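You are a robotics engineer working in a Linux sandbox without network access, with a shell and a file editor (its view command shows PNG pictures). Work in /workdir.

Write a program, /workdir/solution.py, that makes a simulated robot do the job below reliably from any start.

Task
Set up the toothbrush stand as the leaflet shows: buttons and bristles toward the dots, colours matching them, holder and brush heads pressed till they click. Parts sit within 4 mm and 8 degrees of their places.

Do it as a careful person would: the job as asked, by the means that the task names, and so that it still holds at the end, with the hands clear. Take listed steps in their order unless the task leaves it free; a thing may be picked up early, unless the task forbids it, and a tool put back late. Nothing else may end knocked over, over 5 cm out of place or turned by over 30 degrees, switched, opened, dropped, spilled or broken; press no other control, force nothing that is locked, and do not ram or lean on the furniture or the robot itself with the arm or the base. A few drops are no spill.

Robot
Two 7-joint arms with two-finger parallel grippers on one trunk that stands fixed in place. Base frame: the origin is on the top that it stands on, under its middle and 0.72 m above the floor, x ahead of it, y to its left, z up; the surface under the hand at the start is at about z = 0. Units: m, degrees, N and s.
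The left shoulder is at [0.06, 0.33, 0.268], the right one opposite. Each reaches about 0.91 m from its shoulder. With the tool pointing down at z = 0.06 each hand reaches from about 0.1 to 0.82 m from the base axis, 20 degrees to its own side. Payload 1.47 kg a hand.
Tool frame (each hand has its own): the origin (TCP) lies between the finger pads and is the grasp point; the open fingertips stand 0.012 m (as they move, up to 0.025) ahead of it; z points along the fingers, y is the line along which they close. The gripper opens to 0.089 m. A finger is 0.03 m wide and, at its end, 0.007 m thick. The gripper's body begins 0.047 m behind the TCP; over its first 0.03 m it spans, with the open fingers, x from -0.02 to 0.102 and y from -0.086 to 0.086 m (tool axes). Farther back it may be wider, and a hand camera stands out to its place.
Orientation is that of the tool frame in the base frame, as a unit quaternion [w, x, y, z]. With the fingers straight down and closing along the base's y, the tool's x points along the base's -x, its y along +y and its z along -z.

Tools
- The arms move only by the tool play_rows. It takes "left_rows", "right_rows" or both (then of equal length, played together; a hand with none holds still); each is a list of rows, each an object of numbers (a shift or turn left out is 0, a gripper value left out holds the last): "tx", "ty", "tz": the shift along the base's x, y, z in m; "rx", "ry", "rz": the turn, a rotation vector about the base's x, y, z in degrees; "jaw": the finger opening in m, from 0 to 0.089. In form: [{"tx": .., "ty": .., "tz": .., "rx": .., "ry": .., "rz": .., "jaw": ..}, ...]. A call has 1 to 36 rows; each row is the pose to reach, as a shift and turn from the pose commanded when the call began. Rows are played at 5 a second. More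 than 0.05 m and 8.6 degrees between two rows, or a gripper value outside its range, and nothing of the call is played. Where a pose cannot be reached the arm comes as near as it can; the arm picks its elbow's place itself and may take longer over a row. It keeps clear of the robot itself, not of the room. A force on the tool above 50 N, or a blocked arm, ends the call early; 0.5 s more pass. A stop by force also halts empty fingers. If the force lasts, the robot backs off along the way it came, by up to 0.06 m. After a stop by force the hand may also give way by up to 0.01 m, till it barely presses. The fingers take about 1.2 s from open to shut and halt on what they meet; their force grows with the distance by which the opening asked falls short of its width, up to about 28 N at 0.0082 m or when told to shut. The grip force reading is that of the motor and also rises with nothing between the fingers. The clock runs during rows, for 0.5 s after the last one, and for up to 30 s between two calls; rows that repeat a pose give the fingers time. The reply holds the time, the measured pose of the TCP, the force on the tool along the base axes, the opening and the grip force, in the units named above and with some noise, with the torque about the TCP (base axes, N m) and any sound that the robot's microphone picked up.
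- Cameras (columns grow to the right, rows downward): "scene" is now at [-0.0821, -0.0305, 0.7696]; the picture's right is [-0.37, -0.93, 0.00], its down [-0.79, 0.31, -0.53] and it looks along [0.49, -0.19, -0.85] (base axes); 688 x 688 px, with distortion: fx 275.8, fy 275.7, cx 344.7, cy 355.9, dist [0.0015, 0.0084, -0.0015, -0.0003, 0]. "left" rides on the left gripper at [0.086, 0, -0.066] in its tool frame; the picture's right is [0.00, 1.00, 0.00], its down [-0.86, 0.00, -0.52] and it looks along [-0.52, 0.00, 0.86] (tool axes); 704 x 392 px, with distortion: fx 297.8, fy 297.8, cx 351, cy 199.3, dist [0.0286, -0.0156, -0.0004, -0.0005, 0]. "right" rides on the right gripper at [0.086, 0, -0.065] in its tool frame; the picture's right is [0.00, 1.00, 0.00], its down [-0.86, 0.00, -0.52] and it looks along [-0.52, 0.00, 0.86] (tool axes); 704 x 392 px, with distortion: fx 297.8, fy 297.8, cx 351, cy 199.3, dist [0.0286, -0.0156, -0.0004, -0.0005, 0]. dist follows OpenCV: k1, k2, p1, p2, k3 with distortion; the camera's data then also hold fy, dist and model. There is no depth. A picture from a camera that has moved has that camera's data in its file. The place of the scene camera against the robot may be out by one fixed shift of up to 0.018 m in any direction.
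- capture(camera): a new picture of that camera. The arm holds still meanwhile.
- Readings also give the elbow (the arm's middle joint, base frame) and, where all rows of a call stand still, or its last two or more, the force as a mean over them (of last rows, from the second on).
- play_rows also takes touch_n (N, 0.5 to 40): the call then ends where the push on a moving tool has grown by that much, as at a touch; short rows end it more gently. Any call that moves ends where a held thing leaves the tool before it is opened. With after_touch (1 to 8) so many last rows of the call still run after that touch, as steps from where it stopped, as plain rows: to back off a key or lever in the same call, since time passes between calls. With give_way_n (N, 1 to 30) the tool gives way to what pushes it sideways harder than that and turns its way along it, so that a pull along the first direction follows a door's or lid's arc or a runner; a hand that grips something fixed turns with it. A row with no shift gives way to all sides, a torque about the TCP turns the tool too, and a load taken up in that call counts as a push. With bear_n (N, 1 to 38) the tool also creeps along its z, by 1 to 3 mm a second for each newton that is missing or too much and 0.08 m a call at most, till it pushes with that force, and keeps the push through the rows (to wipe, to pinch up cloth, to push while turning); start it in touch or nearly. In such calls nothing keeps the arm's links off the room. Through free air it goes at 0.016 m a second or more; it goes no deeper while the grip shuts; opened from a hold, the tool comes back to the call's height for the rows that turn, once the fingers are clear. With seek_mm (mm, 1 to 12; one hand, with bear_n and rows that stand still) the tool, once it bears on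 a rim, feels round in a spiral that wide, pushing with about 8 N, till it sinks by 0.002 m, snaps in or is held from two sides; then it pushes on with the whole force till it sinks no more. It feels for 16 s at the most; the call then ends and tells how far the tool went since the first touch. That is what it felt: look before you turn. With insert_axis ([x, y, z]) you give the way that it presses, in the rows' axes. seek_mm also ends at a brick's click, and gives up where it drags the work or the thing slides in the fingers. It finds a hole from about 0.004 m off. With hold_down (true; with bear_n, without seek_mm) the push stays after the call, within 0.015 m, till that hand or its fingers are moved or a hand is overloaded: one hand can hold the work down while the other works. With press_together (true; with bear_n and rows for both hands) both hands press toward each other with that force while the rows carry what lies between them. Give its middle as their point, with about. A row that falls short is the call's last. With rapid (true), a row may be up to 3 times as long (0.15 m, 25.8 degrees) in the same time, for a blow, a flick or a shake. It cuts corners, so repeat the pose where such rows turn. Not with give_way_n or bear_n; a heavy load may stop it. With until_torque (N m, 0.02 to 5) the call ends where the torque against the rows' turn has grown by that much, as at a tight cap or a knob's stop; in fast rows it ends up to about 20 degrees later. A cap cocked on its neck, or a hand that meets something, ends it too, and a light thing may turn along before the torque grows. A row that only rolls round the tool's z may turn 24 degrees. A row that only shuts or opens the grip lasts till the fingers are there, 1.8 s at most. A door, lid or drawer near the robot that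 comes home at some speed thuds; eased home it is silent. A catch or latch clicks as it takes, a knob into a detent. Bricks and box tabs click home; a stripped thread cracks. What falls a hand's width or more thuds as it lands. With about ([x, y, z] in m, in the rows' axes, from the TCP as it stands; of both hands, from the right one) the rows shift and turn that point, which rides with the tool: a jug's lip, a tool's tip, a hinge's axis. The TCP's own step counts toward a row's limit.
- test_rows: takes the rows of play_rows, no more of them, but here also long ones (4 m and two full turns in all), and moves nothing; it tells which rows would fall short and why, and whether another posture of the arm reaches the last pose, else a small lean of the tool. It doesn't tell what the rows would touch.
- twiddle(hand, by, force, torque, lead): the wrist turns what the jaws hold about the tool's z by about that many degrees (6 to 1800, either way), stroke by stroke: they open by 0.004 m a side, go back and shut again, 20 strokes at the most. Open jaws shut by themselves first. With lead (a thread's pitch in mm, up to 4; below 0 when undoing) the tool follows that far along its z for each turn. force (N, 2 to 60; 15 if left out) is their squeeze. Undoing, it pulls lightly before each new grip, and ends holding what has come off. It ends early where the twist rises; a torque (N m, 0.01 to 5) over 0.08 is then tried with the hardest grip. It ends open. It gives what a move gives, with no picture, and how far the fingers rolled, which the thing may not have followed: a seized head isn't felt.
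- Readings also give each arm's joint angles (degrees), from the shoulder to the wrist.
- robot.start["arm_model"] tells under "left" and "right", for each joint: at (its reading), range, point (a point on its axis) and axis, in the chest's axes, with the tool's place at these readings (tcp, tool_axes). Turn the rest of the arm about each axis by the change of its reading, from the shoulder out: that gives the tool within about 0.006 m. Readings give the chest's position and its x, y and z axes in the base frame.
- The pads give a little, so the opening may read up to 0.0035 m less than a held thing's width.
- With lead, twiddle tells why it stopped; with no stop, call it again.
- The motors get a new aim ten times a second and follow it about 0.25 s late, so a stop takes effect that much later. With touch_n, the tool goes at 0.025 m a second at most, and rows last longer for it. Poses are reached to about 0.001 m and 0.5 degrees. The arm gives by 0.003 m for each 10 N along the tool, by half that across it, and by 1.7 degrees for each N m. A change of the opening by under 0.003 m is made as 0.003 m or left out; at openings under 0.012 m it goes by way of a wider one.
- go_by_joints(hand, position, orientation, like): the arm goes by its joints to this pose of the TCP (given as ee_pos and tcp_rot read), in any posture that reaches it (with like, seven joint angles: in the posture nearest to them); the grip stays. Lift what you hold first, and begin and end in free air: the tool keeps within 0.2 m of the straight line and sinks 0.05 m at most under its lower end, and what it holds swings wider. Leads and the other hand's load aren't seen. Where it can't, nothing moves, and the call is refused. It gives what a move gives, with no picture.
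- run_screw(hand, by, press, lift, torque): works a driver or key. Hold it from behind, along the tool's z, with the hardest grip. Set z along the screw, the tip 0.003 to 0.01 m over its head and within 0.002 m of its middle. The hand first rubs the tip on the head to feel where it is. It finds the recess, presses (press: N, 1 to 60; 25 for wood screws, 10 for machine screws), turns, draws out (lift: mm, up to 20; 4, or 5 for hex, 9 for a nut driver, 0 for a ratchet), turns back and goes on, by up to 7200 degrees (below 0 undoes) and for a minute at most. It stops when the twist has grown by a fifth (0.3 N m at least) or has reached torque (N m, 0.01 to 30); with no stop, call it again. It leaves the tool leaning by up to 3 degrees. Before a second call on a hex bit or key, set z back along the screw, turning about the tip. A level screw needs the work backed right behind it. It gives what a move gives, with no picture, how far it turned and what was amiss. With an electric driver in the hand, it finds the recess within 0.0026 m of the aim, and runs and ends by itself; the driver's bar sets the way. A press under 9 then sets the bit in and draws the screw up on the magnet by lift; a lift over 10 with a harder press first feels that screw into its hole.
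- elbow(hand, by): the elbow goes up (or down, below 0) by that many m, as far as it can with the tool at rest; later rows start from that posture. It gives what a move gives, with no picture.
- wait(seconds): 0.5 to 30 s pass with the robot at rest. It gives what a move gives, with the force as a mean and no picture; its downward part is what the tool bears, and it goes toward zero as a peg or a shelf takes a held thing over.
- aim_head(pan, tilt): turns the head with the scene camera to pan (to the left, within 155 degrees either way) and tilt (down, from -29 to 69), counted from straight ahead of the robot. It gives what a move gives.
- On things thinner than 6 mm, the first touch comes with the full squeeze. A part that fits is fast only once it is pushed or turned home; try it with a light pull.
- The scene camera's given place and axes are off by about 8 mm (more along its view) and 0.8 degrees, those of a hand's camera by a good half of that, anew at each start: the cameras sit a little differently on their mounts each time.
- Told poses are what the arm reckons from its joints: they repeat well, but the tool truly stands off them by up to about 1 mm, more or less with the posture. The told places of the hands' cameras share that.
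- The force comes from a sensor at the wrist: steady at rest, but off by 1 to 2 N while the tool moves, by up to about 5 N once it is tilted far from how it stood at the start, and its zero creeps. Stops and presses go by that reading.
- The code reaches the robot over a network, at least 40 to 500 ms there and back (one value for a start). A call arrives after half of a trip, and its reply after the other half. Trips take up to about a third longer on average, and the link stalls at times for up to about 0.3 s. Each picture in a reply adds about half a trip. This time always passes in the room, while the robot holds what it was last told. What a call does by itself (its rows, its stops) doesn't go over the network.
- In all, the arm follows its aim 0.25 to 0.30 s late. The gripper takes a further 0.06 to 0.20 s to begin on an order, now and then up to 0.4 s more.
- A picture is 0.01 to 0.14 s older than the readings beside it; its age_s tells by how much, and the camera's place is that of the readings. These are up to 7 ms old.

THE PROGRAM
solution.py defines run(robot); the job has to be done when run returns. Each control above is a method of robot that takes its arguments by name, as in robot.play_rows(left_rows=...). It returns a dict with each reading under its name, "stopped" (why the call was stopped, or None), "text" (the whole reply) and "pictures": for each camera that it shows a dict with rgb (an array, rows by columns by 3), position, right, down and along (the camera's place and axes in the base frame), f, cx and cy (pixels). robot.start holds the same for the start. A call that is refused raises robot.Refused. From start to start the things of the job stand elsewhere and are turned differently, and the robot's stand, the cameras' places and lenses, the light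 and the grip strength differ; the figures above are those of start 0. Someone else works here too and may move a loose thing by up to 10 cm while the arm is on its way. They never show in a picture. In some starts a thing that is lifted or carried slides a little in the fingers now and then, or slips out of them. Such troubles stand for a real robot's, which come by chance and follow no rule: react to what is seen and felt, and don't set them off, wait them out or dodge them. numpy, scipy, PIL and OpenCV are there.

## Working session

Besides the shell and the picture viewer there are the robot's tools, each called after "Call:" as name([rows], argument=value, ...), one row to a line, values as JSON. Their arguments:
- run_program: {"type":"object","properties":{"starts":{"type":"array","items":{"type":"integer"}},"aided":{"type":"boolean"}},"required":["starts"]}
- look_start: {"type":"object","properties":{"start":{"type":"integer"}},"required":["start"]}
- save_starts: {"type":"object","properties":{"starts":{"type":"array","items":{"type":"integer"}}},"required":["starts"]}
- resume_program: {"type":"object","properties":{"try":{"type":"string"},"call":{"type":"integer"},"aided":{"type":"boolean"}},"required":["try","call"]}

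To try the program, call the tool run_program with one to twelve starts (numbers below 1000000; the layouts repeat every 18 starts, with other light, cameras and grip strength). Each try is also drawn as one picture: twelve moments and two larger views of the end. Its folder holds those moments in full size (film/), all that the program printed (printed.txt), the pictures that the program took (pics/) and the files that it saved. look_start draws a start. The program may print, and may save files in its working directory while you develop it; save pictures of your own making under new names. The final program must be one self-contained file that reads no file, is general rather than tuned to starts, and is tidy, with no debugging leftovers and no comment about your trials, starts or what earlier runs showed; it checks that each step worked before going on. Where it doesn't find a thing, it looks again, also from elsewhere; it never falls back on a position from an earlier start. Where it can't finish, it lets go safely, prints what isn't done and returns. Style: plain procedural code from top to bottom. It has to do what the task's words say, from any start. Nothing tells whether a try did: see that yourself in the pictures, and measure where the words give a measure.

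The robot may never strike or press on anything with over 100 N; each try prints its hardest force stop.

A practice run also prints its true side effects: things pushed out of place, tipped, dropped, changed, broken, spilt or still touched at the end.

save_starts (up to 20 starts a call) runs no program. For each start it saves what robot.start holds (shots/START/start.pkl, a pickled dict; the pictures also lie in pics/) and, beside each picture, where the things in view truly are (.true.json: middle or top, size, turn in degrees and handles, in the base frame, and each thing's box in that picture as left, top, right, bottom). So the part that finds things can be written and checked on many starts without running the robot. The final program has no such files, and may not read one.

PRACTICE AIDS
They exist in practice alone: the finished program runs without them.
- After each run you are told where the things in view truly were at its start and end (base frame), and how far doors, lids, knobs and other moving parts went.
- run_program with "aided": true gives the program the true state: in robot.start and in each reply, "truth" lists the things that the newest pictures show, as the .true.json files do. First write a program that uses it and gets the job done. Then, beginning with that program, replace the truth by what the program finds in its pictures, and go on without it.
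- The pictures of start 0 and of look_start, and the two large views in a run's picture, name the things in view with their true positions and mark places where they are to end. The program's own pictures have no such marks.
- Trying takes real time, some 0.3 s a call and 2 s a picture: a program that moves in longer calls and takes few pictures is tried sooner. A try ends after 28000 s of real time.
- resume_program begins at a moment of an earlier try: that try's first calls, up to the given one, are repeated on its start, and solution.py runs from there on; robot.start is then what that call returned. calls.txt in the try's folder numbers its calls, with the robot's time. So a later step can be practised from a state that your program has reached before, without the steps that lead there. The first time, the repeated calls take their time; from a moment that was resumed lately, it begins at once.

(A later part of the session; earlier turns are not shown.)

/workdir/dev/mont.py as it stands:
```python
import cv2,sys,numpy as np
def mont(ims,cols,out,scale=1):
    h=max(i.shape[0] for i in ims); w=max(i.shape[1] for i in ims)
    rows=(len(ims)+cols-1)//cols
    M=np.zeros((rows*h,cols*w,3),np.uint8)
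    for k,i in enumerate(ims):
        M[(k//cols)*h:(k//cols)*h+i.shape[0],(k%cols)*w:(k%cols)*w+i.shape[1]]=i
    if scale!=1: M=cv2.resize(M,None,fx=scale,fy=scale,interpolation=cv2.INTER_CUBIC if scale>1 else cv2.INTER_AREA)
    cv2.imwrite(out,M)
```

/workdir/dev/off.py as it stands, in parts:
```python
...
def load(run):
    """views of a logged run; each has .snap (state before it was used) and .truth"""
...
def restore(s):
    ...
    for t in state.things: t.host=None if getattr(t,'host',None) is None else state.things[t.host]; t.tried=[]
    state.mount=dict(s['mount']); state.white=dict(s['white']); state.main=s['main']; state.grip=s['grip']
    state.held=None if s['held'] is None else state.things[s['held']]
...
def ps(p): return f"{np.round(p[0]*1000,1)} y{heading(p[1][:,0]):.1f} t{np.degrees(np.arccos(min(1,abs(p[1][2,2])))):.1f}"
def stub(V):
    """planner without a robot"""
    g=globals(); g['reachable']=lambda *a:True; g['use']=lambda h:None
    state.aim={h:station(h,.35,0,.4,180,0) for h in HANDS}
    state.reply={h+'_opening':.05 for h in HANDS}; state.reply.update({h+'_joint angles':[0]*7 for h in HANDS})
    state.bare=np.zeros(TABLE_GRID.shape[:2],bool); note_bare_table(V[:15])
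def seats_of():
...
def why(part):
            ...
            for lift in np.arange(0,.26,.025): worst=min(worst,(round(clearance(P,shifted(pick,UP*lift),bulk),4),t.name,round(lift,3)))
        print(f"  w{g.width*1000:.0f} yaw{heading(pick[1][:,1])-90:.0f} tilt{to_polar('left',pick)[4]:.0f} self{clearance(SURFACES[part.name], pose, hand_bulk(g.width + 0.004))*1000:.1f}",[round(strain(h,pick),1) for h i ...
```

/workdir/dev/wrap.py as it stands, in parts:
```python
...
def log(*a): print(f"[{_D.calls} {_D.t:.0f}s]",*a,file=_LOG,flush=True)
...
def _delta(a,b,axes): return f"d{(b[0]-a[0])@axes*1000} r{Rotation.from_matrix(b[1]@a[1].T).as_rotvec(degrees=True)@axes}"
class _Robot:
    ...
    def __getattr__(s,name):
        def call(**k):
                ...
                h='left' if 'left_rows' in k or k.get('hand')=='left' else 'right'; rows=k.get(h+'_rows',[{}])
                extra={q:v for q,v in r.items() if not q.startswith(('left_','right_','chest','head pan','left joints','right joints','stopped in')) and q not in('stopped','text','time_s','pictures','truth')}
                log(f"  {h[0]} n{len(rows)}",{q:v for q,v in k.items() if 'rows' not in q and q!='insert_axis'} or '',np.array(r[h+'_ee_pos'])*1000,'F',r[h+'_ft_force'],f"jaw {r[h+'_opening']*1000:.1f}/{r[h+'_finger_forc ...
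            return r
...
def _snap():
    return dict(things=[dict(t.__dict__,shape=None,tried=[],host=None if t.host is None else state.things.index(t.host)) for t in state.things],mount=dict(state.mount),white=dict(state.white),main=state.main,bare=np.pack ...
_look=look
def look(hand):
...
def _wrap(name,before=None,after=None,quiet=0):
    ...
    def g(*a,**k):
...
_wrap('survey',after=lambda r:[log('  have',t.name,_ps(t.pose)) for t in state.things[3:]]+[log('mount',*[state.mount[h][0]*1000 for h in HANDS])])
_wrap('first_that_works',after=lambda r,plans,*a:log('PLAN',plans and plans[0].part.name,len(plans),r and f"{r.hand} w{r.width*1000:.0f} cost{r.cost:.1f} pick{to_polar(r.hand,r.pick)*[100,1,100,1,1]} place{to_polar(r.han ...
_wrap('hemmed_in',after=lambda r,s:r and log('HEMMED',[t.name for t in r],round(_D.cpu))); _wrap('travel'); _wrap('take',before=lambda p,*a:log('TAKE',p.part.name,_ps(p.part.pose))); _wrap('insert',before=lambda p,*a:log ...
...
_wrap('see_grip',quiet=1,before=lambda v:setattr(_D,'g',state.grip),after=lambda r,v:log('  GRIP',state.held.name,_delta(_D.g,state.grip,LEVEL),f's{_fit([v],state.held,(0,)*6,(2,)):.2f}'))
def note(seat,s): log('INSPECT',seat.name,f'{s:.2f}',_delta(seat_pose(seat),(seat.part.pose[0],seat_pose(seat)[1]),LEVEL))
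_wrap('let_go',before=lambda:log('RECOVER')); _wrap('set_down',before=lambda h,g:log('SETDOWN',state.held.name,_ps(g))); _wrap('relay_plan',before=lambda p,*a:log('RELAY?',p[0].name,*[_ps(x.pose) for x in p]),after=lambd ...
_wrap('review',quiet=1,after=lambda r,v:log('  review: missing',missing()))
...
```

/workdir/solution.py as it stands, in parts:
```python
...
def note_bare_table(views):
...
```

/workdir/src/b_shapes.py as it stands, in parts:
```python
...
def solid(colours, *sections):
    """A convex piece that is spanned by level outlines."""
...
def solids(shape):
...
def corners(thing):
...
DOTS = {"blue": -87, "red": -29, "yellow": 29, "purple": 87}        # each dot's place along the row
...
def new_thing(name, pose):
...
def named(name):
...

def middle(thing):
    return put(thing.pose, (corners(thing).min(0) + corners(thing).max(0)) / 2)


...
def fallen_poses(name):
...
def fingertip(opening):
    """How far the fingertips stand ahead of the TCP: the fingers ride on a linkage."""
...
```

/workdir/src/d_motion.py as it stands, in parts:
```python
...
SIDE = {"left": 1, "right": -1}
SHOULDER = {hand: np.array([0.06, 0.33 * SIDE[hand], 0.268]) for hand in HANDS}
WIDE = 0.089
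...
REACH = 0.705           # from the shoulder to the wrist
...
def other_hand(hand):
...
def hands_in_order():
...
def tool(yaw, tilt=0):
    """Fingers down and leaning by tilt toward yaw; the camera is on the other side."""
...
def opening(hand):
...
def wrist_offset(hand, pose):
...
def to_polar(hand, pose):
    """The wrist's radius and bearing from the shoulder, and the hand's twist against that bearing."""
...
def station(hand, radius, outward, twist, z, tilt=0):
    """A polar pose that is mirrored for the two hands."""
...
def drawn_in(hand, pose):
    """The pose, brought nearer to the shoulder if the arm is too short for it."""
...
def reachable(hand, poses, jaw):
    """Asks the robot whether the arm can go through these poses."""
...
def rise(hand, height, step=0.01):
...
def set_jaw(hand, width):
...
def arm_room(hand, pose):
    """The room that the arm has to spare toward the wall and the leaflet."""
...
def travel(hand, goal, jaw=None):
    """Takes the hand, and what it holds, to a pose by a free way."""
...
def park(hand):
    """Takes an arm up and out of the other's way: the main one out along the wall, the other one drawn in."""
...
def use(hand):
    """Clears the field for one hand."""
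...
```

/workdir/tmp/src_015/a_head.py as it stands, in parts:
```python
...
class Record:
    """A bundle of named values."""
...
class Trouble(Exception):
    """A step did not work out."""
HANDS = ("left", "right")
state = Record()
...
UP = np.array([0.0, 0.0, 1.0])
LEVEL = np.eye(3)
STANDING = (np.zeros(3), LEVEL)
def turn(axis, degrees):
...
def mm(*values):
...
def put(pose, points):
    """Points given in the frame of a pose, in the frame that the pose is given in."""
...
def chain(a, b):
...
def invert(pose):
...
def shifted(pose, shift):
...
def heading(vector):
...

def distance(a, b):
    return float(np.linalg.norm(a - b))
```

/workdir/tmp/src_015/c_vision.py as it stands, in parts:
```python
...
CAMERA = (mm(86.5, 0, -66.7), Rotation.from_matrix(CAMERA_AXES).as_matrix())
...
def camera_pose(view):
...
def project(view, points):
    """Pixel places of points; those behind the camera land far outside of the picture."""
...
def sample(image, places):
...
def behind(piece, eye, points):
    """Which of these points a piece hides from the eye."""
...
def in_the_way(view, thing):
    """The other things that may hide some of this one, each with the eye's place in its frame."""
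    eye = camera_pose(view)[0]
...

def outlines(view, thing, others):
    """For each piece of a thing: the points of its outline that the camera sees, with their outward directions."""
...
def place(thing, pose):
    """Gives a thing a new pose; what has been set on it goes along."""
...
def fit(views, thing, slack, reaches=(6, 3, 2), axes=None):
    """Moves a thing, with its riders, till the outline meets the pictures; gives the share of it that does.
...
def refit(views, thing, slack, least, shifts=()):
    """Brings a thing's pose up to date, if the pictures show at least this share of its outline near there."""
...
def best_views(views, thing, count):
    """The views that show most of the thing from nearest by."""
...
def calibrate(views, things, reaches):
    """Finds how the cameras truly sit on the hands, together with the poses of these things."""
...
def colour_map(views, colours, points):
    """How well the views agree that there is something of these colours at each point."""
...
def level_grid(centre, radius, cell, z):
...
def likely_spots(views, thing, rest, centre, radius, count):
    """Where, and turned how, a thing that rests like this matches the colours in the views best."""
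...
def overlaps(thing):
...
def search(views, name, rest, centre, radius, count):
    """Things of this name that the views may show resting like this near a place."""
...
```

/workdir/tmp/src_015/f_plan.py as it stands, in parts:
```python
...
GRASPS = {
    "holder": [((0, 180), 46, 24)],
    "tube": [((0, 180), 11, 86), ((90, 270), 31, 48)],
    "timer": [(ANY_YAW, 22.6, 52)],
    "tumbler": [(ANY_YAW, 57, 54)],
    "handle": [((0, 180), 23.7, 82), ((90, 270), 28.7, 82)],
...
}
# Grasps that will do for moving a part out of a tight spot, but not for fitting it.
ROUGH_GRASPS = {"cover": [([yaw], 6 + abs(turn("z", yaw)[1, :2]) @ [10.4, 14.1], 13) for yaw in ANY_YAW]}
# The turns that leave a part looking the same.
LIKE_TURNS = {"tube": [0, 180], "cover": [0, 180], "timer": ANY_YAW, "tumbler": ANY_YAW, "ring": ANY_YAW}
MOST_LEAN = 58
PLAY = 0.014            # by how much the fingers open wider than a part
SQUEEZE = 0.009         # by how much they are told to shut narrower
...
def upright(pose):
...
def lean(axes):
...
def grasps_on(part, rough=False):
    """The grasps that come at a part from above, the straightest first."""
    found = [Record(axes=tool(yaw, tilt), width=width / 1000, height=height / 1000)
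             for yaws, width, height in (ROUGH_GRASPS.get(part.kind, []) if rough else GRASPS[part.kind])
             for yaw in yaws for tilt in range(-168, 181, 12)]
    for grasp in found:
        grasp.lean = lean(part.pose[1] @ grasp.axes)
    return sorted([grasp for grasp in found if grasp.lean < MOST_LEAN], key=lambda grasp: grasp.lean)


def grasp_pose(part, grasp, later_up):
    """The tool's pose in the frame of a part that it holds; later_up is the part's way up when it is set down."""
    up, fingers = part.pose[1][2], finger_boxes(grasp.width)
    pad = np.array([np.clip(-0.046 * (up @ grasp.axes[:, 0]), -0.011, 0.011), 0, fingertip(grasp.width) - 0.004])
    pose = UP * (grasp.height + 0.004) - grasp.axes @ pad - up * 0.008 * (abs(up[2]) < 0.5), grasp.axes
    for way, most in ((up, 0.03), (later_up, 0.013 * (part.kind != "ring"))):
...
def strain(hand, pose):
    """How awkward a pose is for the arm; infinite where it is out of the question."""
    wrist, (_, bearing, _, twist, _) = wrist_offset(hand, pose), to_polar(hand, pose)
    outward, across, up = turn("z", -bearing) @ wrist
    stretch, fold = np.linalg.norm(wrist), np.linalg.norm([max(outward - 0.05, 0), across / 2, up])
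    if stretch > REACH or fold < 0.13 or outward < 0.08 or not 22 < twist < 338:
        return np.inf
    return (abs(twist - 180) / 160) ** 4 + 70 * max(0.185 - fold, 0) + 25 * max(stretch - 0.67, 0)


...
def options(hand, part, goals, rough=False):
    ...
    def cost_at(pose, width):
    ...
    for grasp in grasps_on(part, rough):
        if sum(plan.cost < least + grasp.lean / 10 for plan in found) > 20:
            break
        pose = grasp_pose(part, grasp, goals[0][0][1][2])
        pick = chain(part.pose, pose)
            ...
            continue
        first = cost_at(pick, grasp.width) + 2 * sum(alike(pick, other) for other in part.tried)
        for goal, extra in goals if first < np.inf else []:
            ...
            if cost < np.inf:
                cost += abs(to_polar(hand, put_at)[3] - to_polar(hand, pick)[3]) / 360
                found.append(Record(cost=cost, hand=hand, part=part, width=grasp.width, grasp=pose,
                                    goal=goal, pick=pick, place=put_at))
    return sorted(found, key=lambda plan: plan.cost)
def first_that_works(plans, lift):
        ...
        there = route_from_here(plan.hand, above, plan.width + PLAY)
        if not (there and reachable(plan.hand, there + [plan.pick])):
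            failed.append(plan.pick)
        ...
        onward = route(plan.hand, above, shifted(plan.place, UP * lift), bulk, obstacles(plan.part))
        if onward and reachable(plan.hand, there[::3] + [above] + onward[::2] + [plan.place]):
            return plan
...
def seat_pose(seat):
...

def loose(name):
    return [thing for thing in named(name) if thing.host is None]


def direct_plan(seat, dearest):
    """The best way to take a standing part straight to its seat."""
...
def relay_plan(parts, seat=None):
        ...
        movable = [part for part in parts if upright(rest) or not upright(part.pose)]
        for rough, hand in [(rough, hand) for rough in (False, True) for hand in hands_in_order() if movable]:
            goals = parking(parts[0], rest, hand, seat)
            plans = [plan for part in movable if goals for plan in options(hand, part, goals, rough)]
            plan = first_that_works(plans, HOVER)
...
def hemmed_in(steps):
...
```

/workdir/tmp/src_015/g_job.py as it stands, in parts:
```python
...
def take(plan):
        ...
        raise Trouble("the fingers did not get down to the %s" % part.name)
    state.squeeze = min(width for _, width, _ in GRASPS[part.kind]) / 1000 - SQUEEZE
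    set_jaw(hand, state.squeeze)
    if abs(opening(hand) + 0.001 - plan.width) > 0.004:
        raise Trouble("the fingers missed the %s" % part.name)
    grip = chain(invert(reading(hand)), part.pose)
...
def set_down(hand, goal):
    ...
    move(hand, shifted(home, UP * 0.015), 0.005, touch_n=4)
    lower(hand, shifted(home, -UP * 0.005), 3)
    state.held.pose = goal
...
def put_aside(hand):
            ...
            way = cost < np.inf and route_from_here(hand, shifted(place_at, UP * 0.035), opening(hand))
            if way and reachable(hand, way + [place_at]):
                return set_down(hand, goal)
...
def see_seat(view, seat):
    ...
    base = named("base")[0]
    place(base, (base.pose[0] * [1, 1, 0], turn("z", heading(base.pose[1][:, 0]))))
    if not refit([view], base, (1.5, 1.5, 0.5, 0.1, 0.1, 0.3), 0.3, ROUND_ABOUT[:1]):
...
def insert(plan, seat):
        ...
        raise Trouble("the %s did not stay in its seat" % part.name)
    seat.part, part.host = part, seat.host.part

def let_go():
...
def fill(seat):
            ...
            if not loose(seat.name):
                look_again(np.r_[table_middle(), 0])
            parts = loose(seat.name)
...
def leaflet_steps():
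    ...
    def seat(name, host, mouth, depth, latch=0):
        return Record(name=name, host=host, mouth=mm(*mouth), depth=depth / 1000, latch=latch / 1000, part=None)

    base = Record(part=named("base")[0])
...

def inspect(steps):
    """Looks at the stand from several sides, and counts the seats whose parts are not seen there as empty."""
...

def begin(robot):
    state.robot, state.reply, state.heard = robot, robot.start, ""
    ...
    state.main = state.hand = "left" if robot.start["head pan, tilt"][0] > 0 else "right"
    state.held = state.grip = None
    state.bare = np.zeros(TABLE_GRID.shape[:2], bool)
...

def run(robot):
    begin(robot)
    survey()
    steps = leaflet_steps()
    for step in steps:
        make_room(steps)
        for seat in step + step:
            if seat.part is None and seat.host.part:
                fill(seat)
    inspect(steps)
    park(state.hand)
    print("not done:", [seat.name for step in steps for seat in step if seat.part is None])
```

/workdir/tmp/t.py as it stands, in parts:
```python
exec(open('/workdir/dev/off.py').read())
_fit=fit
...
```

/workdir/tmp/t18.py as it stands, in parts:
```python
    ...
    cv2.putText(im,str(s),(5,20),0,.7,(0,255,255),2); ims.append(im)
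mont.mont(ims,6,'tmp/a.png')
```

```bash
cd /workdir && cat > src/e_find.py <<'E'


# ---------------------------------------------------------------- finding the things

FOUND = 0.45            # the share of its outline that a thing has to show
WANTED = {"rack": 1, "holder": 1, "tumbler": 1, "tube": 1, "timer": 1, "handle": 4, "head": 4,
          **{colour + kind: 1 for colour in DOTS for kind in (" cover", " ring")}}
TABLE_GRID = level_grid((0.3, 0), 0.9, 0.015, 0)
MAIN_STATIONS = [(0.40, 25, -25, 0.34, -15), (0.50, 0, -25, 0.34, -15), (0.40, -35, -25, 0.34, -15),
                 (0.38, -65, -60, 0.34, -15), (0.38, -60, -150, 0.34, -15), (0.45, -25, -180, 0.34, -15),
                 (0.55, 5, -180, 0.34, -10), (0.45, 30, -200, 0.34, -10)]
OTHER_STATIONS = [(0.42, -65, -100, 0.36, -10), (0.45, -70, -30, 0.36, -10), (0.36, -60, -25, 0.36, 0)]
SPARE_STATIONS = [(0.35, 75, -30, 0.34, -10), (0.62, 45, -30, 0.32, -10), (0.64, 20, -90, 0.36, -10),
                  (0.62, -15, -90, 0.40, -15), (0.55, -40, -270, 0.38, -15), (0.33, 20, -180, 0.30, -10),
                  (0.22, -80, -60, 0.34, -10)]


def view_pose(point, yaw, tilt, gap):
    """The tool's pose from which its camera has a point in clear view below the fingers."""
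    axes = tool(yaw, tilt)
    return point - axes @ (gap * turn("y", -10) @ CAMERA[1][:, 2] + CAMERA[0]), axes


def views_from(hand, poses, most=99):
    """Pictures from those of the poses that the hand can get to."""
    use(hand)
    views = []
    for pose in poses:
        try:
            if len(views) < most:
                travel(hand, pose, WIDE)
                views.append(look(hand))
        except Trouble:
            continue
    return views


def views_round(point, most=3):
    """Pictures of a place from several sides, taken with the hand that is better placed for it."""
    views = []
    for hand in sorted(HANDS, key=lambda hand: abs(distance(point, SHOULDER[hand]) - 0.45) - 0.25 * (hand == state.main)):
        bearing = heading(point - SHOULDER[hand])
        poses = [view_pose(point, bearing + SIDE[hand] * twist, -15, 0.35) for twist in (290, 200, 110, 30, 155, 245)]
        if len(views) < 2:
            views += views_from(hand, [drawn_in(hand, pose) for pose in poses], most - len(views))
    return views


def table_views(hand, stations, higher=0):
    return views_from(hand, [shifted(station(hand, *key), UP * higher) for key in stations])


def table_middle():
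    return np.array([0.3, 0.2 * SIDE[state.main], 0])


def find_base(views):
    """Finds the base, as it shows to cameras whose true seats are not known yet."""
    trials = []
    for pose, _ in likely_spots(views, new_thing("base", STANDING), STANDING, table_middle(), 0.75, 3):
        for yaw in (0, 180):
            base = new_thing("base", (pose[0], turn("z", yaw) @ pose[1]))
            for view in best_views(views, base, 2):
                trials.append((fit([view], base, (20, 20, 10, 1, 1, 10), (16, 10, 6, 3, 2)), base.pose))
    support, pose = max(trials, key=lambda trial: trial[0], default=(0, None))
    if support > 0.7:
        state.things.append(new_thing("base", levelled(pose)))
        calibrate(views, named("base"), (14, 10, 6, 3, 2))


def find_leaflet(views):
    """The leaflet stands on a patch of its size where no view shows the table, with table beside it."""
    patch = Record(shape=[solid("no table", (0, 210, 96, 0), (2, 210, 96, 0))])
    flanks = np.array([[mm(-240, -50, 0), mm(240, -50, 0)]])
    trials = []
    for pose, _ in likely_spots(views, patch, STANDING, table_middle(), 0.75, 5):
        for yaw in (0, 180):
            leaflet = new_thing("leaflet", (pose[0], turn("z", yaw) @ pose[1]))
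            support = fit(best_views(views, leaflet, 8), leaflet, (20, 20, 0, 0, 0, 10), (16, 10, 6, 3))
            if support > 0.35 and colour_map(views, "table", put(leaflet.pose, flanks)).max() > 0.15:
                trials.append((support, leaflet))
    if trials:
        state.things.append(max(trials, key=lambda trial: trial[0])[1])


def find_wall(views):
    """The wall runs along the table's long edge behind the leaflet: gives its normal and its offset."""
    table = (colour_map(views, "table", TABLE_GRID) > 0.5).astype(np.uint8)
    spots = TABLE_GRID[cv2.morphologyEx(table, cv2.MORPH_OPEN, np.ones((4, 4), np.uint8)) > 0]
    position, axes = named("leaflet")[0].pose
    normal = min((axes @ turn("z", yaw)[:, 1] for yaw in range(-20, 21)), key=lambda normal: np.ptp(spots @ normal))
    return normal, float(np.clip((spots @ normal).max(), position @ normal + 0.15, position @ normal + 0.3))


def missing():
    return [name for name, count in WANTED.items() if len(named(name)) < count]


def places_for(name, centre, radius, fallen):
    """The ways in which a thing may rest, each with the middle and the radius of where it may."""
    floors = [(0, centre, radius)]
    if name.split()[-1] in ("ring", "head") or fallen:
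        floors += [(corners(thing)[:, 2].max(), thing.pose[0], 0.13) for thing in named("rack") + named("base") * fallen]
    rests = [STANDING] + fallen_poses(name) * fallen
    return [(shifted(rest, UP * z), middle_at, within) for rest in rests for z, middle_at, within in floors]


def find_things(views, centre, radius, fallen):
    """Adds those of the missing things that the views show to the known ones, the surest first."""
    for name in missing():
        count = WANTED[name] - len(named(name)) + 3
        found = [thing for where in places_for(name, centre, radius, fallen) for thing in search(views, name, *where, count)]
        for thing in sorted(found, key=lambda thing: -thing.support ** 2 * thing.match):
            if name in missing() and thing.support > FOUND and thing.match > 0.25 and not overlaps(thing):
                state.things.append(thing)


def square_heads():
    """The heads stand in a row along one side of their rack, with the bristles toward its middle."""
    for rack in named("rack"):
        for head in named("head"):
            x, y, z = put(invert(rack.pose), head.pose[0])
            if abs(x) < 0.095 and abs(abs(y) - 0.03) < 0.004 and abs(z - 0.008) < 0.003 and head.pose[1][2, 2] > 0.99:
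                head.pose = head.pose[0], rack.pose[1] @ turn("z", 0 if y > 0 else 180)


def face_handles(views):
    """Turns round each loose handle whose dark button panel shows on its back rather than on its front."""
    for handle in loose("handle"):
        votes = 0
        for view, side in [(view, side) for view in views for side in (1, -1)]:
            eye = camera_pose(view)[0]
            points = put(handle.pose, np.array([mm(x, 12.1 * side, z) for z in (58, 64, 80, 92) for x in (-3, 3)]))
            facing = side * handle.pose[1][:, 1] @ (eye - points[2]) / distance(eye, points[2])
            if facing > 0.15 and in_sight(view, handle, points).all():
                light = sample(view.rgb, project(view, points)[None])[0].sum(1) + 1.0
                votes += side * facing * np.clip(np.log(light[:6].mean() / light[6:].mean() / 0.68), -0.3, 0.3)
        if votes < 0:
            handle.pose = chain(handle.pose, (np.zeros(3), turn("z", 180)))


def plain_views(views, thing, share):
    """The best of the views that have this share of a thing in plain sight."""
    points = put(thing.pose, corners(thing))
    return [view for view in best_views(views, thing, 6) if in_sight(view, thing, points).mean() > share][:3]


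def review(views):
    """Forgets the loose things that the views don't show where they were."""
    for thing in [thing for name in WANTED for thing in loose(name)]:
        near = plain_views(views, thing, 0.7)
        if len(near) > 1 and not refit(near, thing, (2, 2, 0, 0, 0, 1), 0.3):
            state.things.remove(thing)


def follow_base(views):
    """Brings the base's pose up to date, with all that is on it, also where it has been moved."""
    base = named("base")[0]
    near = best_views(views, base, 3)
    if not near or refit(near, base, (2, 2, 0, 0, 0, 1), FOUND):
        return
    views, before, trials = views + views_round(base.pose[0]), base.pose, []
    for spot, _ in list(likely_spots(views, base, STANDING, before[0], 0.25, 4)):
        for yaw in (0, 180):
            place(base, (spot[0], turn("z", yaw) @ spot[1]))
            trials.append((fit(best_views(views, base, 3), base, (20, 20, 0, 0, 0, 10), (16, 10, 6, 3, 2)), base.pose))
    support, pose = max(trials, key=lambda trial: trial[0])
    place(base, pose if support > FOUND else before)


def account_for_things(views, point):
    """Checks the things against views of a place, and looks over the table for as long as any is missing."""
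    review(views)
    find_things(views, point, 0.3, True)
    for hand, stations in ((state.main, MAIN_STATIONS), (other_hand(state.main), OTHER_STATIONS), (state.main, SPARE_STATIONS)):
        if missing():
            views = views + table_views(hand, stations)
            review(views)
            find_things(views, table_middle(), 0.75, True)
    square_heads()
    face_handles(views)
    state.bare |= colour_map(views, "table", TABLE_GRID) > 0.7


def look_again(point):
    views = views_round(point * [1, 1, 0])
    follow_base(views)
    account_for_things(views, point)


def survey():
    """Looks over the table with both hands and finds everything on it."""
    views = []
    for higher in (0, 0.08):
        if not named("leaflet"):
            views += table_views(state.main, MAIN_STATIONS, higher)
        if not named("base"):
            find_base(views)
        if named("base") and not named("leaflet"):
            find_leaflet(views)
    if not named("leaflet"):
        raise Trouble("the base and its leaflet are not to be seen")
    state.wall = find_wall(views)
    views += table_views(other_hand(state.main), OTHER_STATIONS) + views_round(named("base")[0].pose[0], 4)
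    calibrate(views, named("base"), (14, 10, 6, 3, 2))
    state.things += [thing for thing in search(views, "bottle", STANDING, table_middle(), 0.9, 2) if thing.support > FOUND][:1]
    find_things(views, table_middle(), 0.75, False)
    calibrate(views, [thing for thing in state.things if thing.kind in ("base", "rack", "holder", "handle")], (3, 2))
    account_for_things(views, table_middle())
E
python - <<'E'
def sub(p,pairs):
    s=open(p).read()
    for a,b in pairs:
        assert s.count(a)==1,(p,a,s.count(a))
        s=s.replace(a,b)
    open(p,'w').write(s)
sub('/workdir/src/a_head.py',[('''def distance(a, b):''','''def levelled(pose):
    """The nearest pose that stands flat on the table."""
    return pose[0] * [1, 1, 0], turn("z", heading(pose[1][:, 0]))


def distance(a, b):''')])
sub('/workdir/src/b_shapes.py',[('''def middle(thing):''','''def loose(name):
    return [thing for thing in named(name) if thing.host is None]


def middle(thing):''')])
sub('/workdir/src/c_vision.py',[('''def outlines(view, thing, others):''','''def in_sight(view, thing, points):
    """Which of these points on a thing neither the fingers nor other things hide."""
    eye, shown = camera_pose(view)[0], sample(view.free, project(view, points)[None])[0] > 0
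    for other in in_the_way(view, thing):
        for piece in solids(other.shape):
            shown &= ~behind(piece, put(invert(other.pose), eye), put(invert(other.pose), points))
    return shown


def outlines(view, thing, others):'''),
('"""The other things that may hide some of this one, each with the eye\'s place in its frame."""','"""The other things that may hide some of this one."""')])
sub('/workdir/src/f_plan.py',[
('''    "tube": [((0, 180), 11, 86), ((90, 270), 31, 48)],''','''    "tube": [((0, 180), 11, 86)],'''),
('''# Grasps that will do for moving a part out of a tight spot, but not for fitting it.
ROUGH_GRASPS = {"cover": [([yaw], 6 + abs(turn("z", yaw)[1, :2]) @ [10.4, 14.1], 13) for yaw in ANY_YAW]}
''','''# Grasps from any side that will do for moving a standing part out of a tight spot, but not for fitting it:
# the height of the fingertips, how far off the pads' middle it is taken (mm), and the most that the hand may lean.
ROUGH_GRASPS = {"cover": [(13, 0, 48), (13, 9, 36), (13, -9, 36)], "ring": [(1.2, 9, 0), (1.2, -9, 0)],
                "tube": [(52, 0, 48)], "handle": [(82, 0, 48)], "head": [(22, 0, 48)]}
'''),
('''    """The grasps that come at a part from above, the straightest first."""
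    found = [Record(axes=tool(yaw, tilt), width=width / 1000, height=height / 1000)
             for yaws, width, height in (ROUGH_GRASPS.get(part.kind, []) if rough else GRASPS[part.kind])
             for yaw in yaws for tilt in range(-168, 181, 12)]
    for grasp in found:
        grasp.lean = lean(part.pose[1] @ grasp.axes)
    return sorted([grasp for grasp in found if grasp.lean < MOST_LEAN], key=lambda grasp: grasp.lean)
''','''    """The grasps that come at a part from above, the straightest first."""
    found = [Record(axes=tool(yaw, tilt), width=width / 1000, height=height / 1000, aside=0, doubt=0)
             for yaws, width, height in GRASPS[part.kind] for yaw in yaws for tilt in range(-168, 181, 12)]
    found += [Record(axes=tool(yaw, tilt), width=2 * abs(corners(part) @ tool(yaw)[:, 1]).max(), height=height / 1000,
                     aside=aside / 1000, doubt=1 + abs(aside) / 9 + abs(np.sin(np.radians(2 * yaw))))
              for height, aside, most in ROUGH_GRASPS.get(part.kind, []) if rough and upright(part.pose)
              for yaw in ANY_YAW for tilt in range(-most, most + 1, 12)]
    for grasp in found:
        grasp.cost = grasp.doubt + lean(part.pose[1] @ grasp.axes) / 10
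    return sorted([grasp for grasp in found if grasp.cost - grasp.doubt < MOST_LEAN / 10], key=lambda grasp: grasp.cost)
'''),
('''    pad = np.array([np.clip(-0.046 * (up @ grasp.axes[:, 0]), -0.011, 0.011), 0, fingertip(grasp.width) - 0.004])
''','''    aside = grasp.aside or np.clip(-0.046 * (up @ grasp.axes[:, 0]), -0.011, 0.011)
    pad = np.array([aside, 0, fingertip(grasp.width) - 0.004])
'''),
('''    wrist, (_, bearing, _, twist, _) = wrist_offset(hand, pose), to_polar(hand, pose)
    outward, across, up = turn("z", -bearing) @ wrist
    stretch, fold = np.linalg.norm(wrist), np.linalg.norm([max(outward - 0.05, 0), across / 2, up])
    if stretch > REACH or fold < 0.13 or outward < 0.08 or not 22 < twist < 338:
        return np.inf
    return (abs(twist - 180) / 160) ** 4 + 70 * max(0.185 - fold, 0) + 25 * max(stretch - 0.67, 0)
''','''    wrist, twist = wrist_offset(hand, pose), to_polar(hand, pose)[2]
    outward, across, up = turn("z", -heading(pose[0] - SHOULDER[hand])) @ wrist
    stretch, fold = np.linalg.norm(wrist), np.linalg.norm([max(outward - 0.05, 0), across / 2, up])
    if stretch > REACH or fold < 0.13 or outward < 0.08 or not 18 < twist < 342:
        return np.inf
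    room = arm_room(hand, pose)
    return ((abs(twist - 180) / 160) ** 4 + 70 * max(0.185 - fold, 0) + 25 * max(stretch - 0.67, 0)
            + (60 * max(0.03 - room, 0) if room > 0.002 else np.inf))
'''),
('''        if sum(plan.cost < least + grasp.lean / 10 for plan in found) > 20:
            break
''','''        if len({id(plan.grasp) for plan in found if plan.cost < least + grasp.cost}) > 7:
            break
'''),
('''        first = cost_at(pick, grasp.width) + 2 * sum''','''        first = grasp.doubt + cost_at(pick, grasp.width) + 2 * sum'''),
('''                cost += abs(to_polar(hand, put_at)[3] - to_polar(hand, pick)[3]) / 360
                found.append(Record(cost=cost, hand=hand, part=part, width=grasp.width, grasp=pose,
                                    goal=goal, pick=pick, place=put_at))''','''                cost += abs(to_polar(hand, put_at)[2] - to_polar(hand, pick)[2]) / 360
                found.append(Record(cost=cost, hand=hand, part=part, width=grasp.width, rough=grasp.doubt > 0,
                                    grasp=pose, goal=goal, pick=pick, place=put_at))'''),
('''        if not (there and reachable(plan.hand, there + [plan.pick])):''','''        if not (there and reachable(plan.hand, there.outline + [plan.pick], plan.width + PLAY)):'''),
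('''        if onward and reachable(plan.hand, there[::3] + [above] + onward[::2] + [plan.place]):''','''        if onward and reachable(plan.hand, there.outline + onward.outline + [plan.place], plan.width + PLAY):'''),
('''def loose(name):
    return [thing for thing in named(name) if thing.host is None]


''',''),
('''        for rough, hand in [(rough, hand) for rough in (False, True) for hand in hands_in_order() if movable]:
            goals = parking(parts[0], rest, hand, seat)
            plans = [plan for part in movable if goals for plan in options(hand, part, goals, rough)]''','''        for hand in hands_in_order() if movable else []:
            goals = parking(parts[0], rest, hand, seat)
            plans = [plan for part in movable if goals for plan in options(hand, part, goals, True)]'''),
])
sub('/workdir/src/g_job.py',[
('''    state.squeeze = min(width for _, width, _ in GRASPS[part.kind]) / 1000 - SQUEEZE
    set_jaw(hand, state.squeeze)
    if abs(opening(hand) + 0.001 - plan.width) > 0.004:
''','''    narrowest = min(width for _, width, _ in GRASPS[part.kind]) / 1000
    state.squeeze = narrowest - SQUEEZE
    set_jaw(hand, state.squeeze)
    if not (narrowest if plan.rough else plan.width) - 0.005 < opening(hand) < plan.width + 0.003:
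'''),
('''    lower(hand, shifted(home, -UP * 0.005), 3)''','''    lower(hand, shifted(home, -UP * 0.02), 3)'''),
('''            if way and reachable(hand, way + [place_at]):''','''            if way and reachable(hand, way.outline + [place_at], opening(hand)):'''),
('''    place(base, (base.pose[0] * [1, 1, 0], turn("z", heading(base.pose[1][:, 0]))))''','''    place(base, levelled(base.pose))'''),
('''                look_again(np.r_[table_middle(), 0])''','''                look_again(table_middle())'''),
('''latch=latch / 1000, part=None)''','''latch=latch / 1000,
                      part=None, seen=False)'''),
('''    state.held = state.grip = None''','''    state.held = state.grip = state.wall = None'''),
])
s=open('/workdir/src/g_job.py').read()
a=s.index('def inspect(steps):'); b=s.index('def begin(robot):'); c=s.index('def run(robot):')
s=s[:a]+'''def inspect(seats):
    """Looks round the stand. A part that doesn't show in its seat, and turns up elsewhere, has to be fitted again."""
    centre = named("base")[0].pose[0]
    views = views_round(centre + UP * 0.06)
    follow_base(views)
    for seat in [seat for seat in seats if seat.part]:
        near = plain_views(views, seat.part, 0.3)
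        seat.seen = not near or any(refit([view], seat.part, (0.3, 0.3, 0.3, 0.1, 0.1, 0), 0.25) for view in near)
    doubtful = [seat for seat in seats if seat.part and not seat.seen]
    state.things = [thing for thing in state.things if all(thing is not seat.part for seat in doubtful)]
    account_for_things(views, centre)
    for seat in doubtful:
        if seat.name in missing():
            state.things.append(seat.part)
        else:
            seat.part = None


def build(steps):
    """Works on the first unfinished step till there is none, or till one has failed three times."""
    tries = [0] * len(steps)
    while True:
        number = next((k for k, step in enumerate(steps) if any(seat.part is None for seat in step)), None)
        if number is None or tries[number] == 3:
            return
        tries[number] += 1
        make_room(steps)
        for seat in steps[number]:
            if seat.part is None:
                fill(seat)
        inspect(sum(steps, []))


def retire():
    """Leaves the hands empty and clear of the stand."""
    try:
        if state.held:
            let_go()
        park(state.hand)
    except Trouble as trouble:
        print(trouble)
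        rise(state.hand, 0.08)


'''+s[b:c]+'''def run(robot):
    begin(robot)
    steps = []
    try:
        survey()
        steps = leaflet_steps()
        build(steps)
    except (Trouble, robot.Refused) as trouble:
        print(trouble)
    retire()
    undone = [seat.name for step in steps for seat in step if not (seat.part and seat.seen)] if steps else ["everything"]
    print("Not done: " + ", ".join(undone) if undone else "The toothbrush stand is set up.")
'''
s=s.replace('''    seat.part, part.host = part, seat.host.part''','''    seat.part, seat.seen, part.host = part, True, seat.host.part''')
open('/workdir/src/g_job.py','w').write(s)
sub('/workdir/dev/wrap.py',[
("_wrap('first_that_works',","def _pol(h,p):\n    o=p[0]-SHOULDER[h]; a,_,u=turn('z',90-heading(p[1][:,1]))@p[1][:,2]\n    return np.array([np.hypot(*o[:2])*100,heading(o),p[0][2]*100,to_polar(h,p)[2],heading((-u,a))]).round().astype(int)\n_wrap('first_that_works',"),
("pick{to_polar(r.hand,r.pick)*[100,1,100,1,1]} place{to_polar(r.hand,r.place)*[100,1,100,1,1]}","{'rough ' if r.rough else ''}pick{_pol(r.hand,r.pick)} place{_pol(r.hand,r.place)}"),
("def note(seat,s): log('INSPECT',seat.name,f'{s:.2f}',_delta(seat_pose(seat),(seat.part.pose[0],seat_pose(seat)[1]),LEVEL))\n","_wrap('inspect',before=lambda s:log('INSPECT'),after=lambda r,s:log('INSPECTED unseen',[x.name for x in s if x.part and not x.seen],'missing',missing()))\n_wrap('find_wall',after=lambda r,v:log('WALL',round(heading(r[0])),[round((r[1]-r[0]@SHOULDER[h])*1000) for h in HANDS]))\n"),
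("bare=np.packbits(state.bare),","bare=np.packbits(state.bare),wall=state.wall,"),
("host=None if t.host is None else state.things.index(t.host))","host=state.things.index(t.host) if t.host in state.things else None)"),
("""{q:v for q,v in k.items() if 'rows' not in q and q!='insert_axis'} or ''""","""'JOINTS' if name=='go_by_joints' else {q:v for q,v in k.items() if 'rows' not in q} or ''"""),
("if len(rows)>12 and len(k)==1 else ''","if 'touch_n' not in k and (len(rows)>3 or name!='play_rows') else ''"),
("if not q.startswith(('left_',","if not q.startswith(('hardest press','stops so far','left_',"),
])
sub('/workdir/dev/off.py',[
("state.aim={h:station(h,.35,0,.4,180,0) for h in HANDS}","state.aim={h:station(h,.35,0,180,.4) for h in HANDS}; g['reading']=lambda h:station(h,.2,5,320,.45); state.wall=find_wall(V[:8])"),
("note_bare_table(V[:15])","state.bare|=colour_map(V[:15],'table',TABLE_GRID)>.7"),
("""def pl(r): return r and f"{r.hand} cost{r.cost:.1f} w{r.width*1000:.0f} pick{(to_polar(r.hand,r.pick)*[100,1,100,1,1]).round()} place{(to_polar(r.hand,r.place)*[100,1,100,1,1]).round()} goal {ps(r.goal)}\"""","""def pol(h,p):
    o=p[0]-SHOULDER[h]; a,_,u=turn('z',90-heading(p[1][:,1]))@p[1][:,2]
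    return np.array([np.hypot(*o[:2])*100,heading(o),p[0][2]*100,to_polar(h,p)[2],heading((-u,a))]).round().astype(int)
def pl(r): return r and f"{r.hand} cost{r.cost:.1f} w{r.width*1000:.0f} {'rough' if r.rough else ''} pick{pol(r.hand,r.pick)} place{pol(r.hand,r.place)} goal {ps(r.goal)}\""""),
("tilt{to_polar('left',pick)[4]:.0f}","tilt{pol('left',pick)[4]}"),
("[round(strain(h,pick),1) for h in HANDS]","[round(float(strain(h,pick)),1) for h in HANDS]"),
("state.grip=s['grip']","state.grip=s['grip']; state.wall=s.get('wall')"),
])
E
cat > tmp/t19.py <<'E'
import sys,time; sys.path.insert(0,'dev')
from off import *
import fk
for run in sys.argv[1:]:
    V=load(run); restore(V[15].snap)
    for t in state.things: t.kind=t.name.split()[-1]
    stub(V); n,o=state.wall
    b=search(V[:15],"bottle",STANDING,table_middle(),.9,2)
    print(run,'wall',round(heading(n)),[round((o-n@SHOULDER[h])*1000) for h in HANDS],'bottle',[(round(t.support,2),(t.pose[0][:2]*1000).round()) for t in b],'park',[round(arm_room(h,g)*1000) for h,g in ((state.main,station(state.main,.5,45,180,.42)),(other_hand(state.main),station(other_hand(state.main),.2,5,320,.45)),(other_hand(state.main),station(other_hand(state.main),.25,-10,180,.42)))])
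    t0=time.time(); S=leaflet_steps(); H=hemmed_in(S)
    for p in H: t=time.time(); r=relay_plan([p]); print('   hemmed',p.name,pl(r),round(time.time()-t,1)); 
    for seat in sum(S,[]):
        t=time.time(); r=direct_plan(seat,7)
        if not r or r.cost>4.5 or r.hand!=state.main or time.time()-t>8: print('  ',seat.name,pl(r),round(time.time()-t,1))
        part=r.part if r else loose(seat.name)[0]; part.pose=seat_pose(seat); seat.part=part; part.host=seat.host.part
    print('   cpu',round(time.time()-t0))
E
(python tmp/t19.py 015_start0 015_start3 015_start5 014_start1 014_start13 > tmp/o1.txt 2>&1 &  python tmp/t19.py 015_start2 015_start4 015_start6 015_start7 014_start9 014_start14 > tmp/o2.txt 2>&1; wait); cat tmp/o1.txt tmp/o2.txt
```

```text
015_start0 wall 44 [322, 780] bottle [(0.14, array([109., 300.]))] park [500, 63, 73]
   holder None 0.1
   blue cover None 0.6
   cpu 13
015_start3 wall -142 [601, 190] bottle [(0.05, array([  76., -117.])), (0.05, array([-226., -151.]))] park [26, 327, 353]
   hemmed red cover left cost5.3 w16  pick[ 75 -75   4 173 -36] place[ 30 -40   4  63 -36] goal [285. 135.   0.] y-40.9 t0.0 8.9
   holder left cost0.2 w46  pick[ 53 -48   5 264   0] place[ 67 -70   6 207   0] goal [ 286.8 -296.2   12. ] y136.5 t0.0 0.5
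   timer left cost0.0 w23  pick[  48 -109    8  176    0] place[ 64 -71  10 178   0] goal [ 266.5 -276.9   20. ] y31.5 t0.0 2.3
   tube left cost0.9 w11  pick[ 46 -93  11 161   0] place[ 69 -69  14 206   0] goal [ 302.8 -311.3   26. ] y136.5 t0.0 0.5
   tumbler left cost2.9 w57  pick[ 42 -57   8 175 -24] place[ 79 -66   9 171 -24] goal [ 379.6 -384.4   16. ] y-13.5 t0.0 1.8
   handle left cost3.8 w24  pick[ 55 -79  11 201 -24] place[ 77 -62  12 201 -24] goal [ 426.8 -347.8    8. ] y136.5 t0.0 2.1
   handle left cost1.5 w24  pick[ 52 -72  11 213 -12] place[ 72 -63  12 201 -12] goal [ 384.7 -307.8    8. ] y136.5 t0.0 1.8
   handle left cost1.9 w24  pick[ 36 -80  11 210   0] place[ 66 -65  11 201   0] goal [ 342.7 -267.9    8. ] y136.5 t0.0 1.3
   handle left cost0.1 w24  pick[ 30 -75  11 173   0] place[ 61 -67  11 203   0] goal [ 300.6 -227.9    8. ] y136.5 t0.0 0.7
   blue ring left cost2.7 w18  pick[ 72 -52   3 182 -24] place[ 77 -62  15 183 -24] goal [ 426.8 -347.8  123. ] y-28.5 t0.0 1.3
   red ring left cost1.5 w18  pick[ 67 -50   3 184 -12] place[ 72 -63  15 185 -12] goal [ 384.7 -307.8  123. ] y-13.5 t0.0 2.0
   yellow ring left cost0.1 w18  pick[ 60 -58   3 184   0] place[ 66 -65  15 186   0] goal [ 342.7 -267.9  123. ] y-13.5 t0.0 2.2
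   purple ring None 1.0
   head None 1.1
   head None 0.8
   head None 0.6
   head None 0.2
   blue cover None 0.3
   red cover None 0.2
   yellow cover left cost4.9 w16  pick[ 81 -49   4 220 -36] place[ 66 -64  21  98 -36] goal [ 345.1 -265.3  175. ] y-43.5 t0.0 0.9
   purple cover None 0.3
   cpu 31
015_start5 wall 44 [321, 784] bottle [(0.11, array([113., 295.]))] park [485, 64, 75]
   hemmed blue cover right cost6.8 w16 rough pick[  9  68   4 183  36] place[ 50  80   4 253  36] goal [150. 165.   0.] y-100.3 t0.0 3.8
   hemmed yellow cover right cost1.8 w20  pick[ 27 -11   3  97   0] place[ 50 -35   3 180   0] goal [ 465. -615.    0.] y144.9 t0.0 1.8
   purple ring right cost4.9 w18  pick[ 16  14   3  26 -12] place[ 29  25  15 102 -12] goal [ 321.7 -202.6  123. ] y107.2 t0.0 1.1
   blue cover None 0.3
   yellow cover right cost7.0 w20  pick[ 27 -12   3 311 -48] place[ 32  15  21 322 -48] goal [ 366.7 -239.4  175. ] y137.2 t0.0 0.7
   cpu 21
014_start1 wall -45 [690, 224] bottle [] park [476, -32, -20]
   cpu 13
014_start13 wall 45 [323, 787] bottle [(0.08, array([116., 290.]))] park [482, 66, 77]
   hemmed red cover right cost3.1 w16  pick[ 36  53   3 106   0] place[ 44 -35   3  90   0] goal [ 420. -585.    0.] y-35.3 t0.0 3.7
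   blue ring right cost4.8 w18  pick[ 17  25   3  18 -12] place[ 24  47  15 106 -12] goal [ 219.3 -152.8  123. ] y104.9 t0.0 1.3
   red cover None 0.4
   cpu 17
015_start2 wall -45 [700, 233] bottle [] park [498, -23, -11]
   holder None 0.3
   cpu 13
015_start4 wall -45 [763, 299] bottle [] park [504, 42, 53]
   cpu 12
015_start6 wall -45 [763, 298] bottle [] park [518, 41, 53]
   cpu 13
015_start7 wall -45 [762, 299] bottle [(0.14, array([ 109., -301.]))] park [491, 42, 53]
   hemmed tube left cost7.0 w41 rough pick[ 11 -71   8 175  36] place[ 50  46   8 107  36] goal [405. 690.   0.] y46.2 t0.0 1.4
   tube None 0.1
   cpu 11
014_start9 wall -44 [762, 300] bottle [] park [467, 42, 53]
   cpu 10
014_start14 wall 44 [323, 781] bottle [(0.11, array([112., 296.]))] park [507, 64, 74]
   red cover right cost4.7 w16  pick[21  3  3 37  0] place[ 27  14  21 216   0] goal [ 323.9 -266.4  175. ] y-40.0 t0.0 0.8
   cpu 10
```

```bash
cd /workdir && cat > tmp/t20.py <<'E'
import sys,time; sys.path.insert(0,'dev')
from off import *
import mont
ims=[]
for run in '015_start0 015_start2 015_start3 015_start4 015_start5 015_start7 014_start1 014_start13'.split():
    V=load(run); restore(V[15].snap); n=sum(v.hand==state.main for v in V[:8])
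    m=colour_map(V[:8],'table',TABLE_GRID); im=cv2.cvtColor((m*255).astype(np.uint8),cv2.COLOR_GRAY2BGR); im[m>.3,2]=255
    im=cv2.resize(im[::-1,::-1],None,fx=3,fy=3,interpolation=cv2.INTER_NEAREST); cv2.putText(im,run,(5,20),0,.6,(0,255,255),1); ims.append(im)
mont.mont(ims,4,'tmp/a.png')
E
python tmp/t20.py
```

```text
(no output)
```

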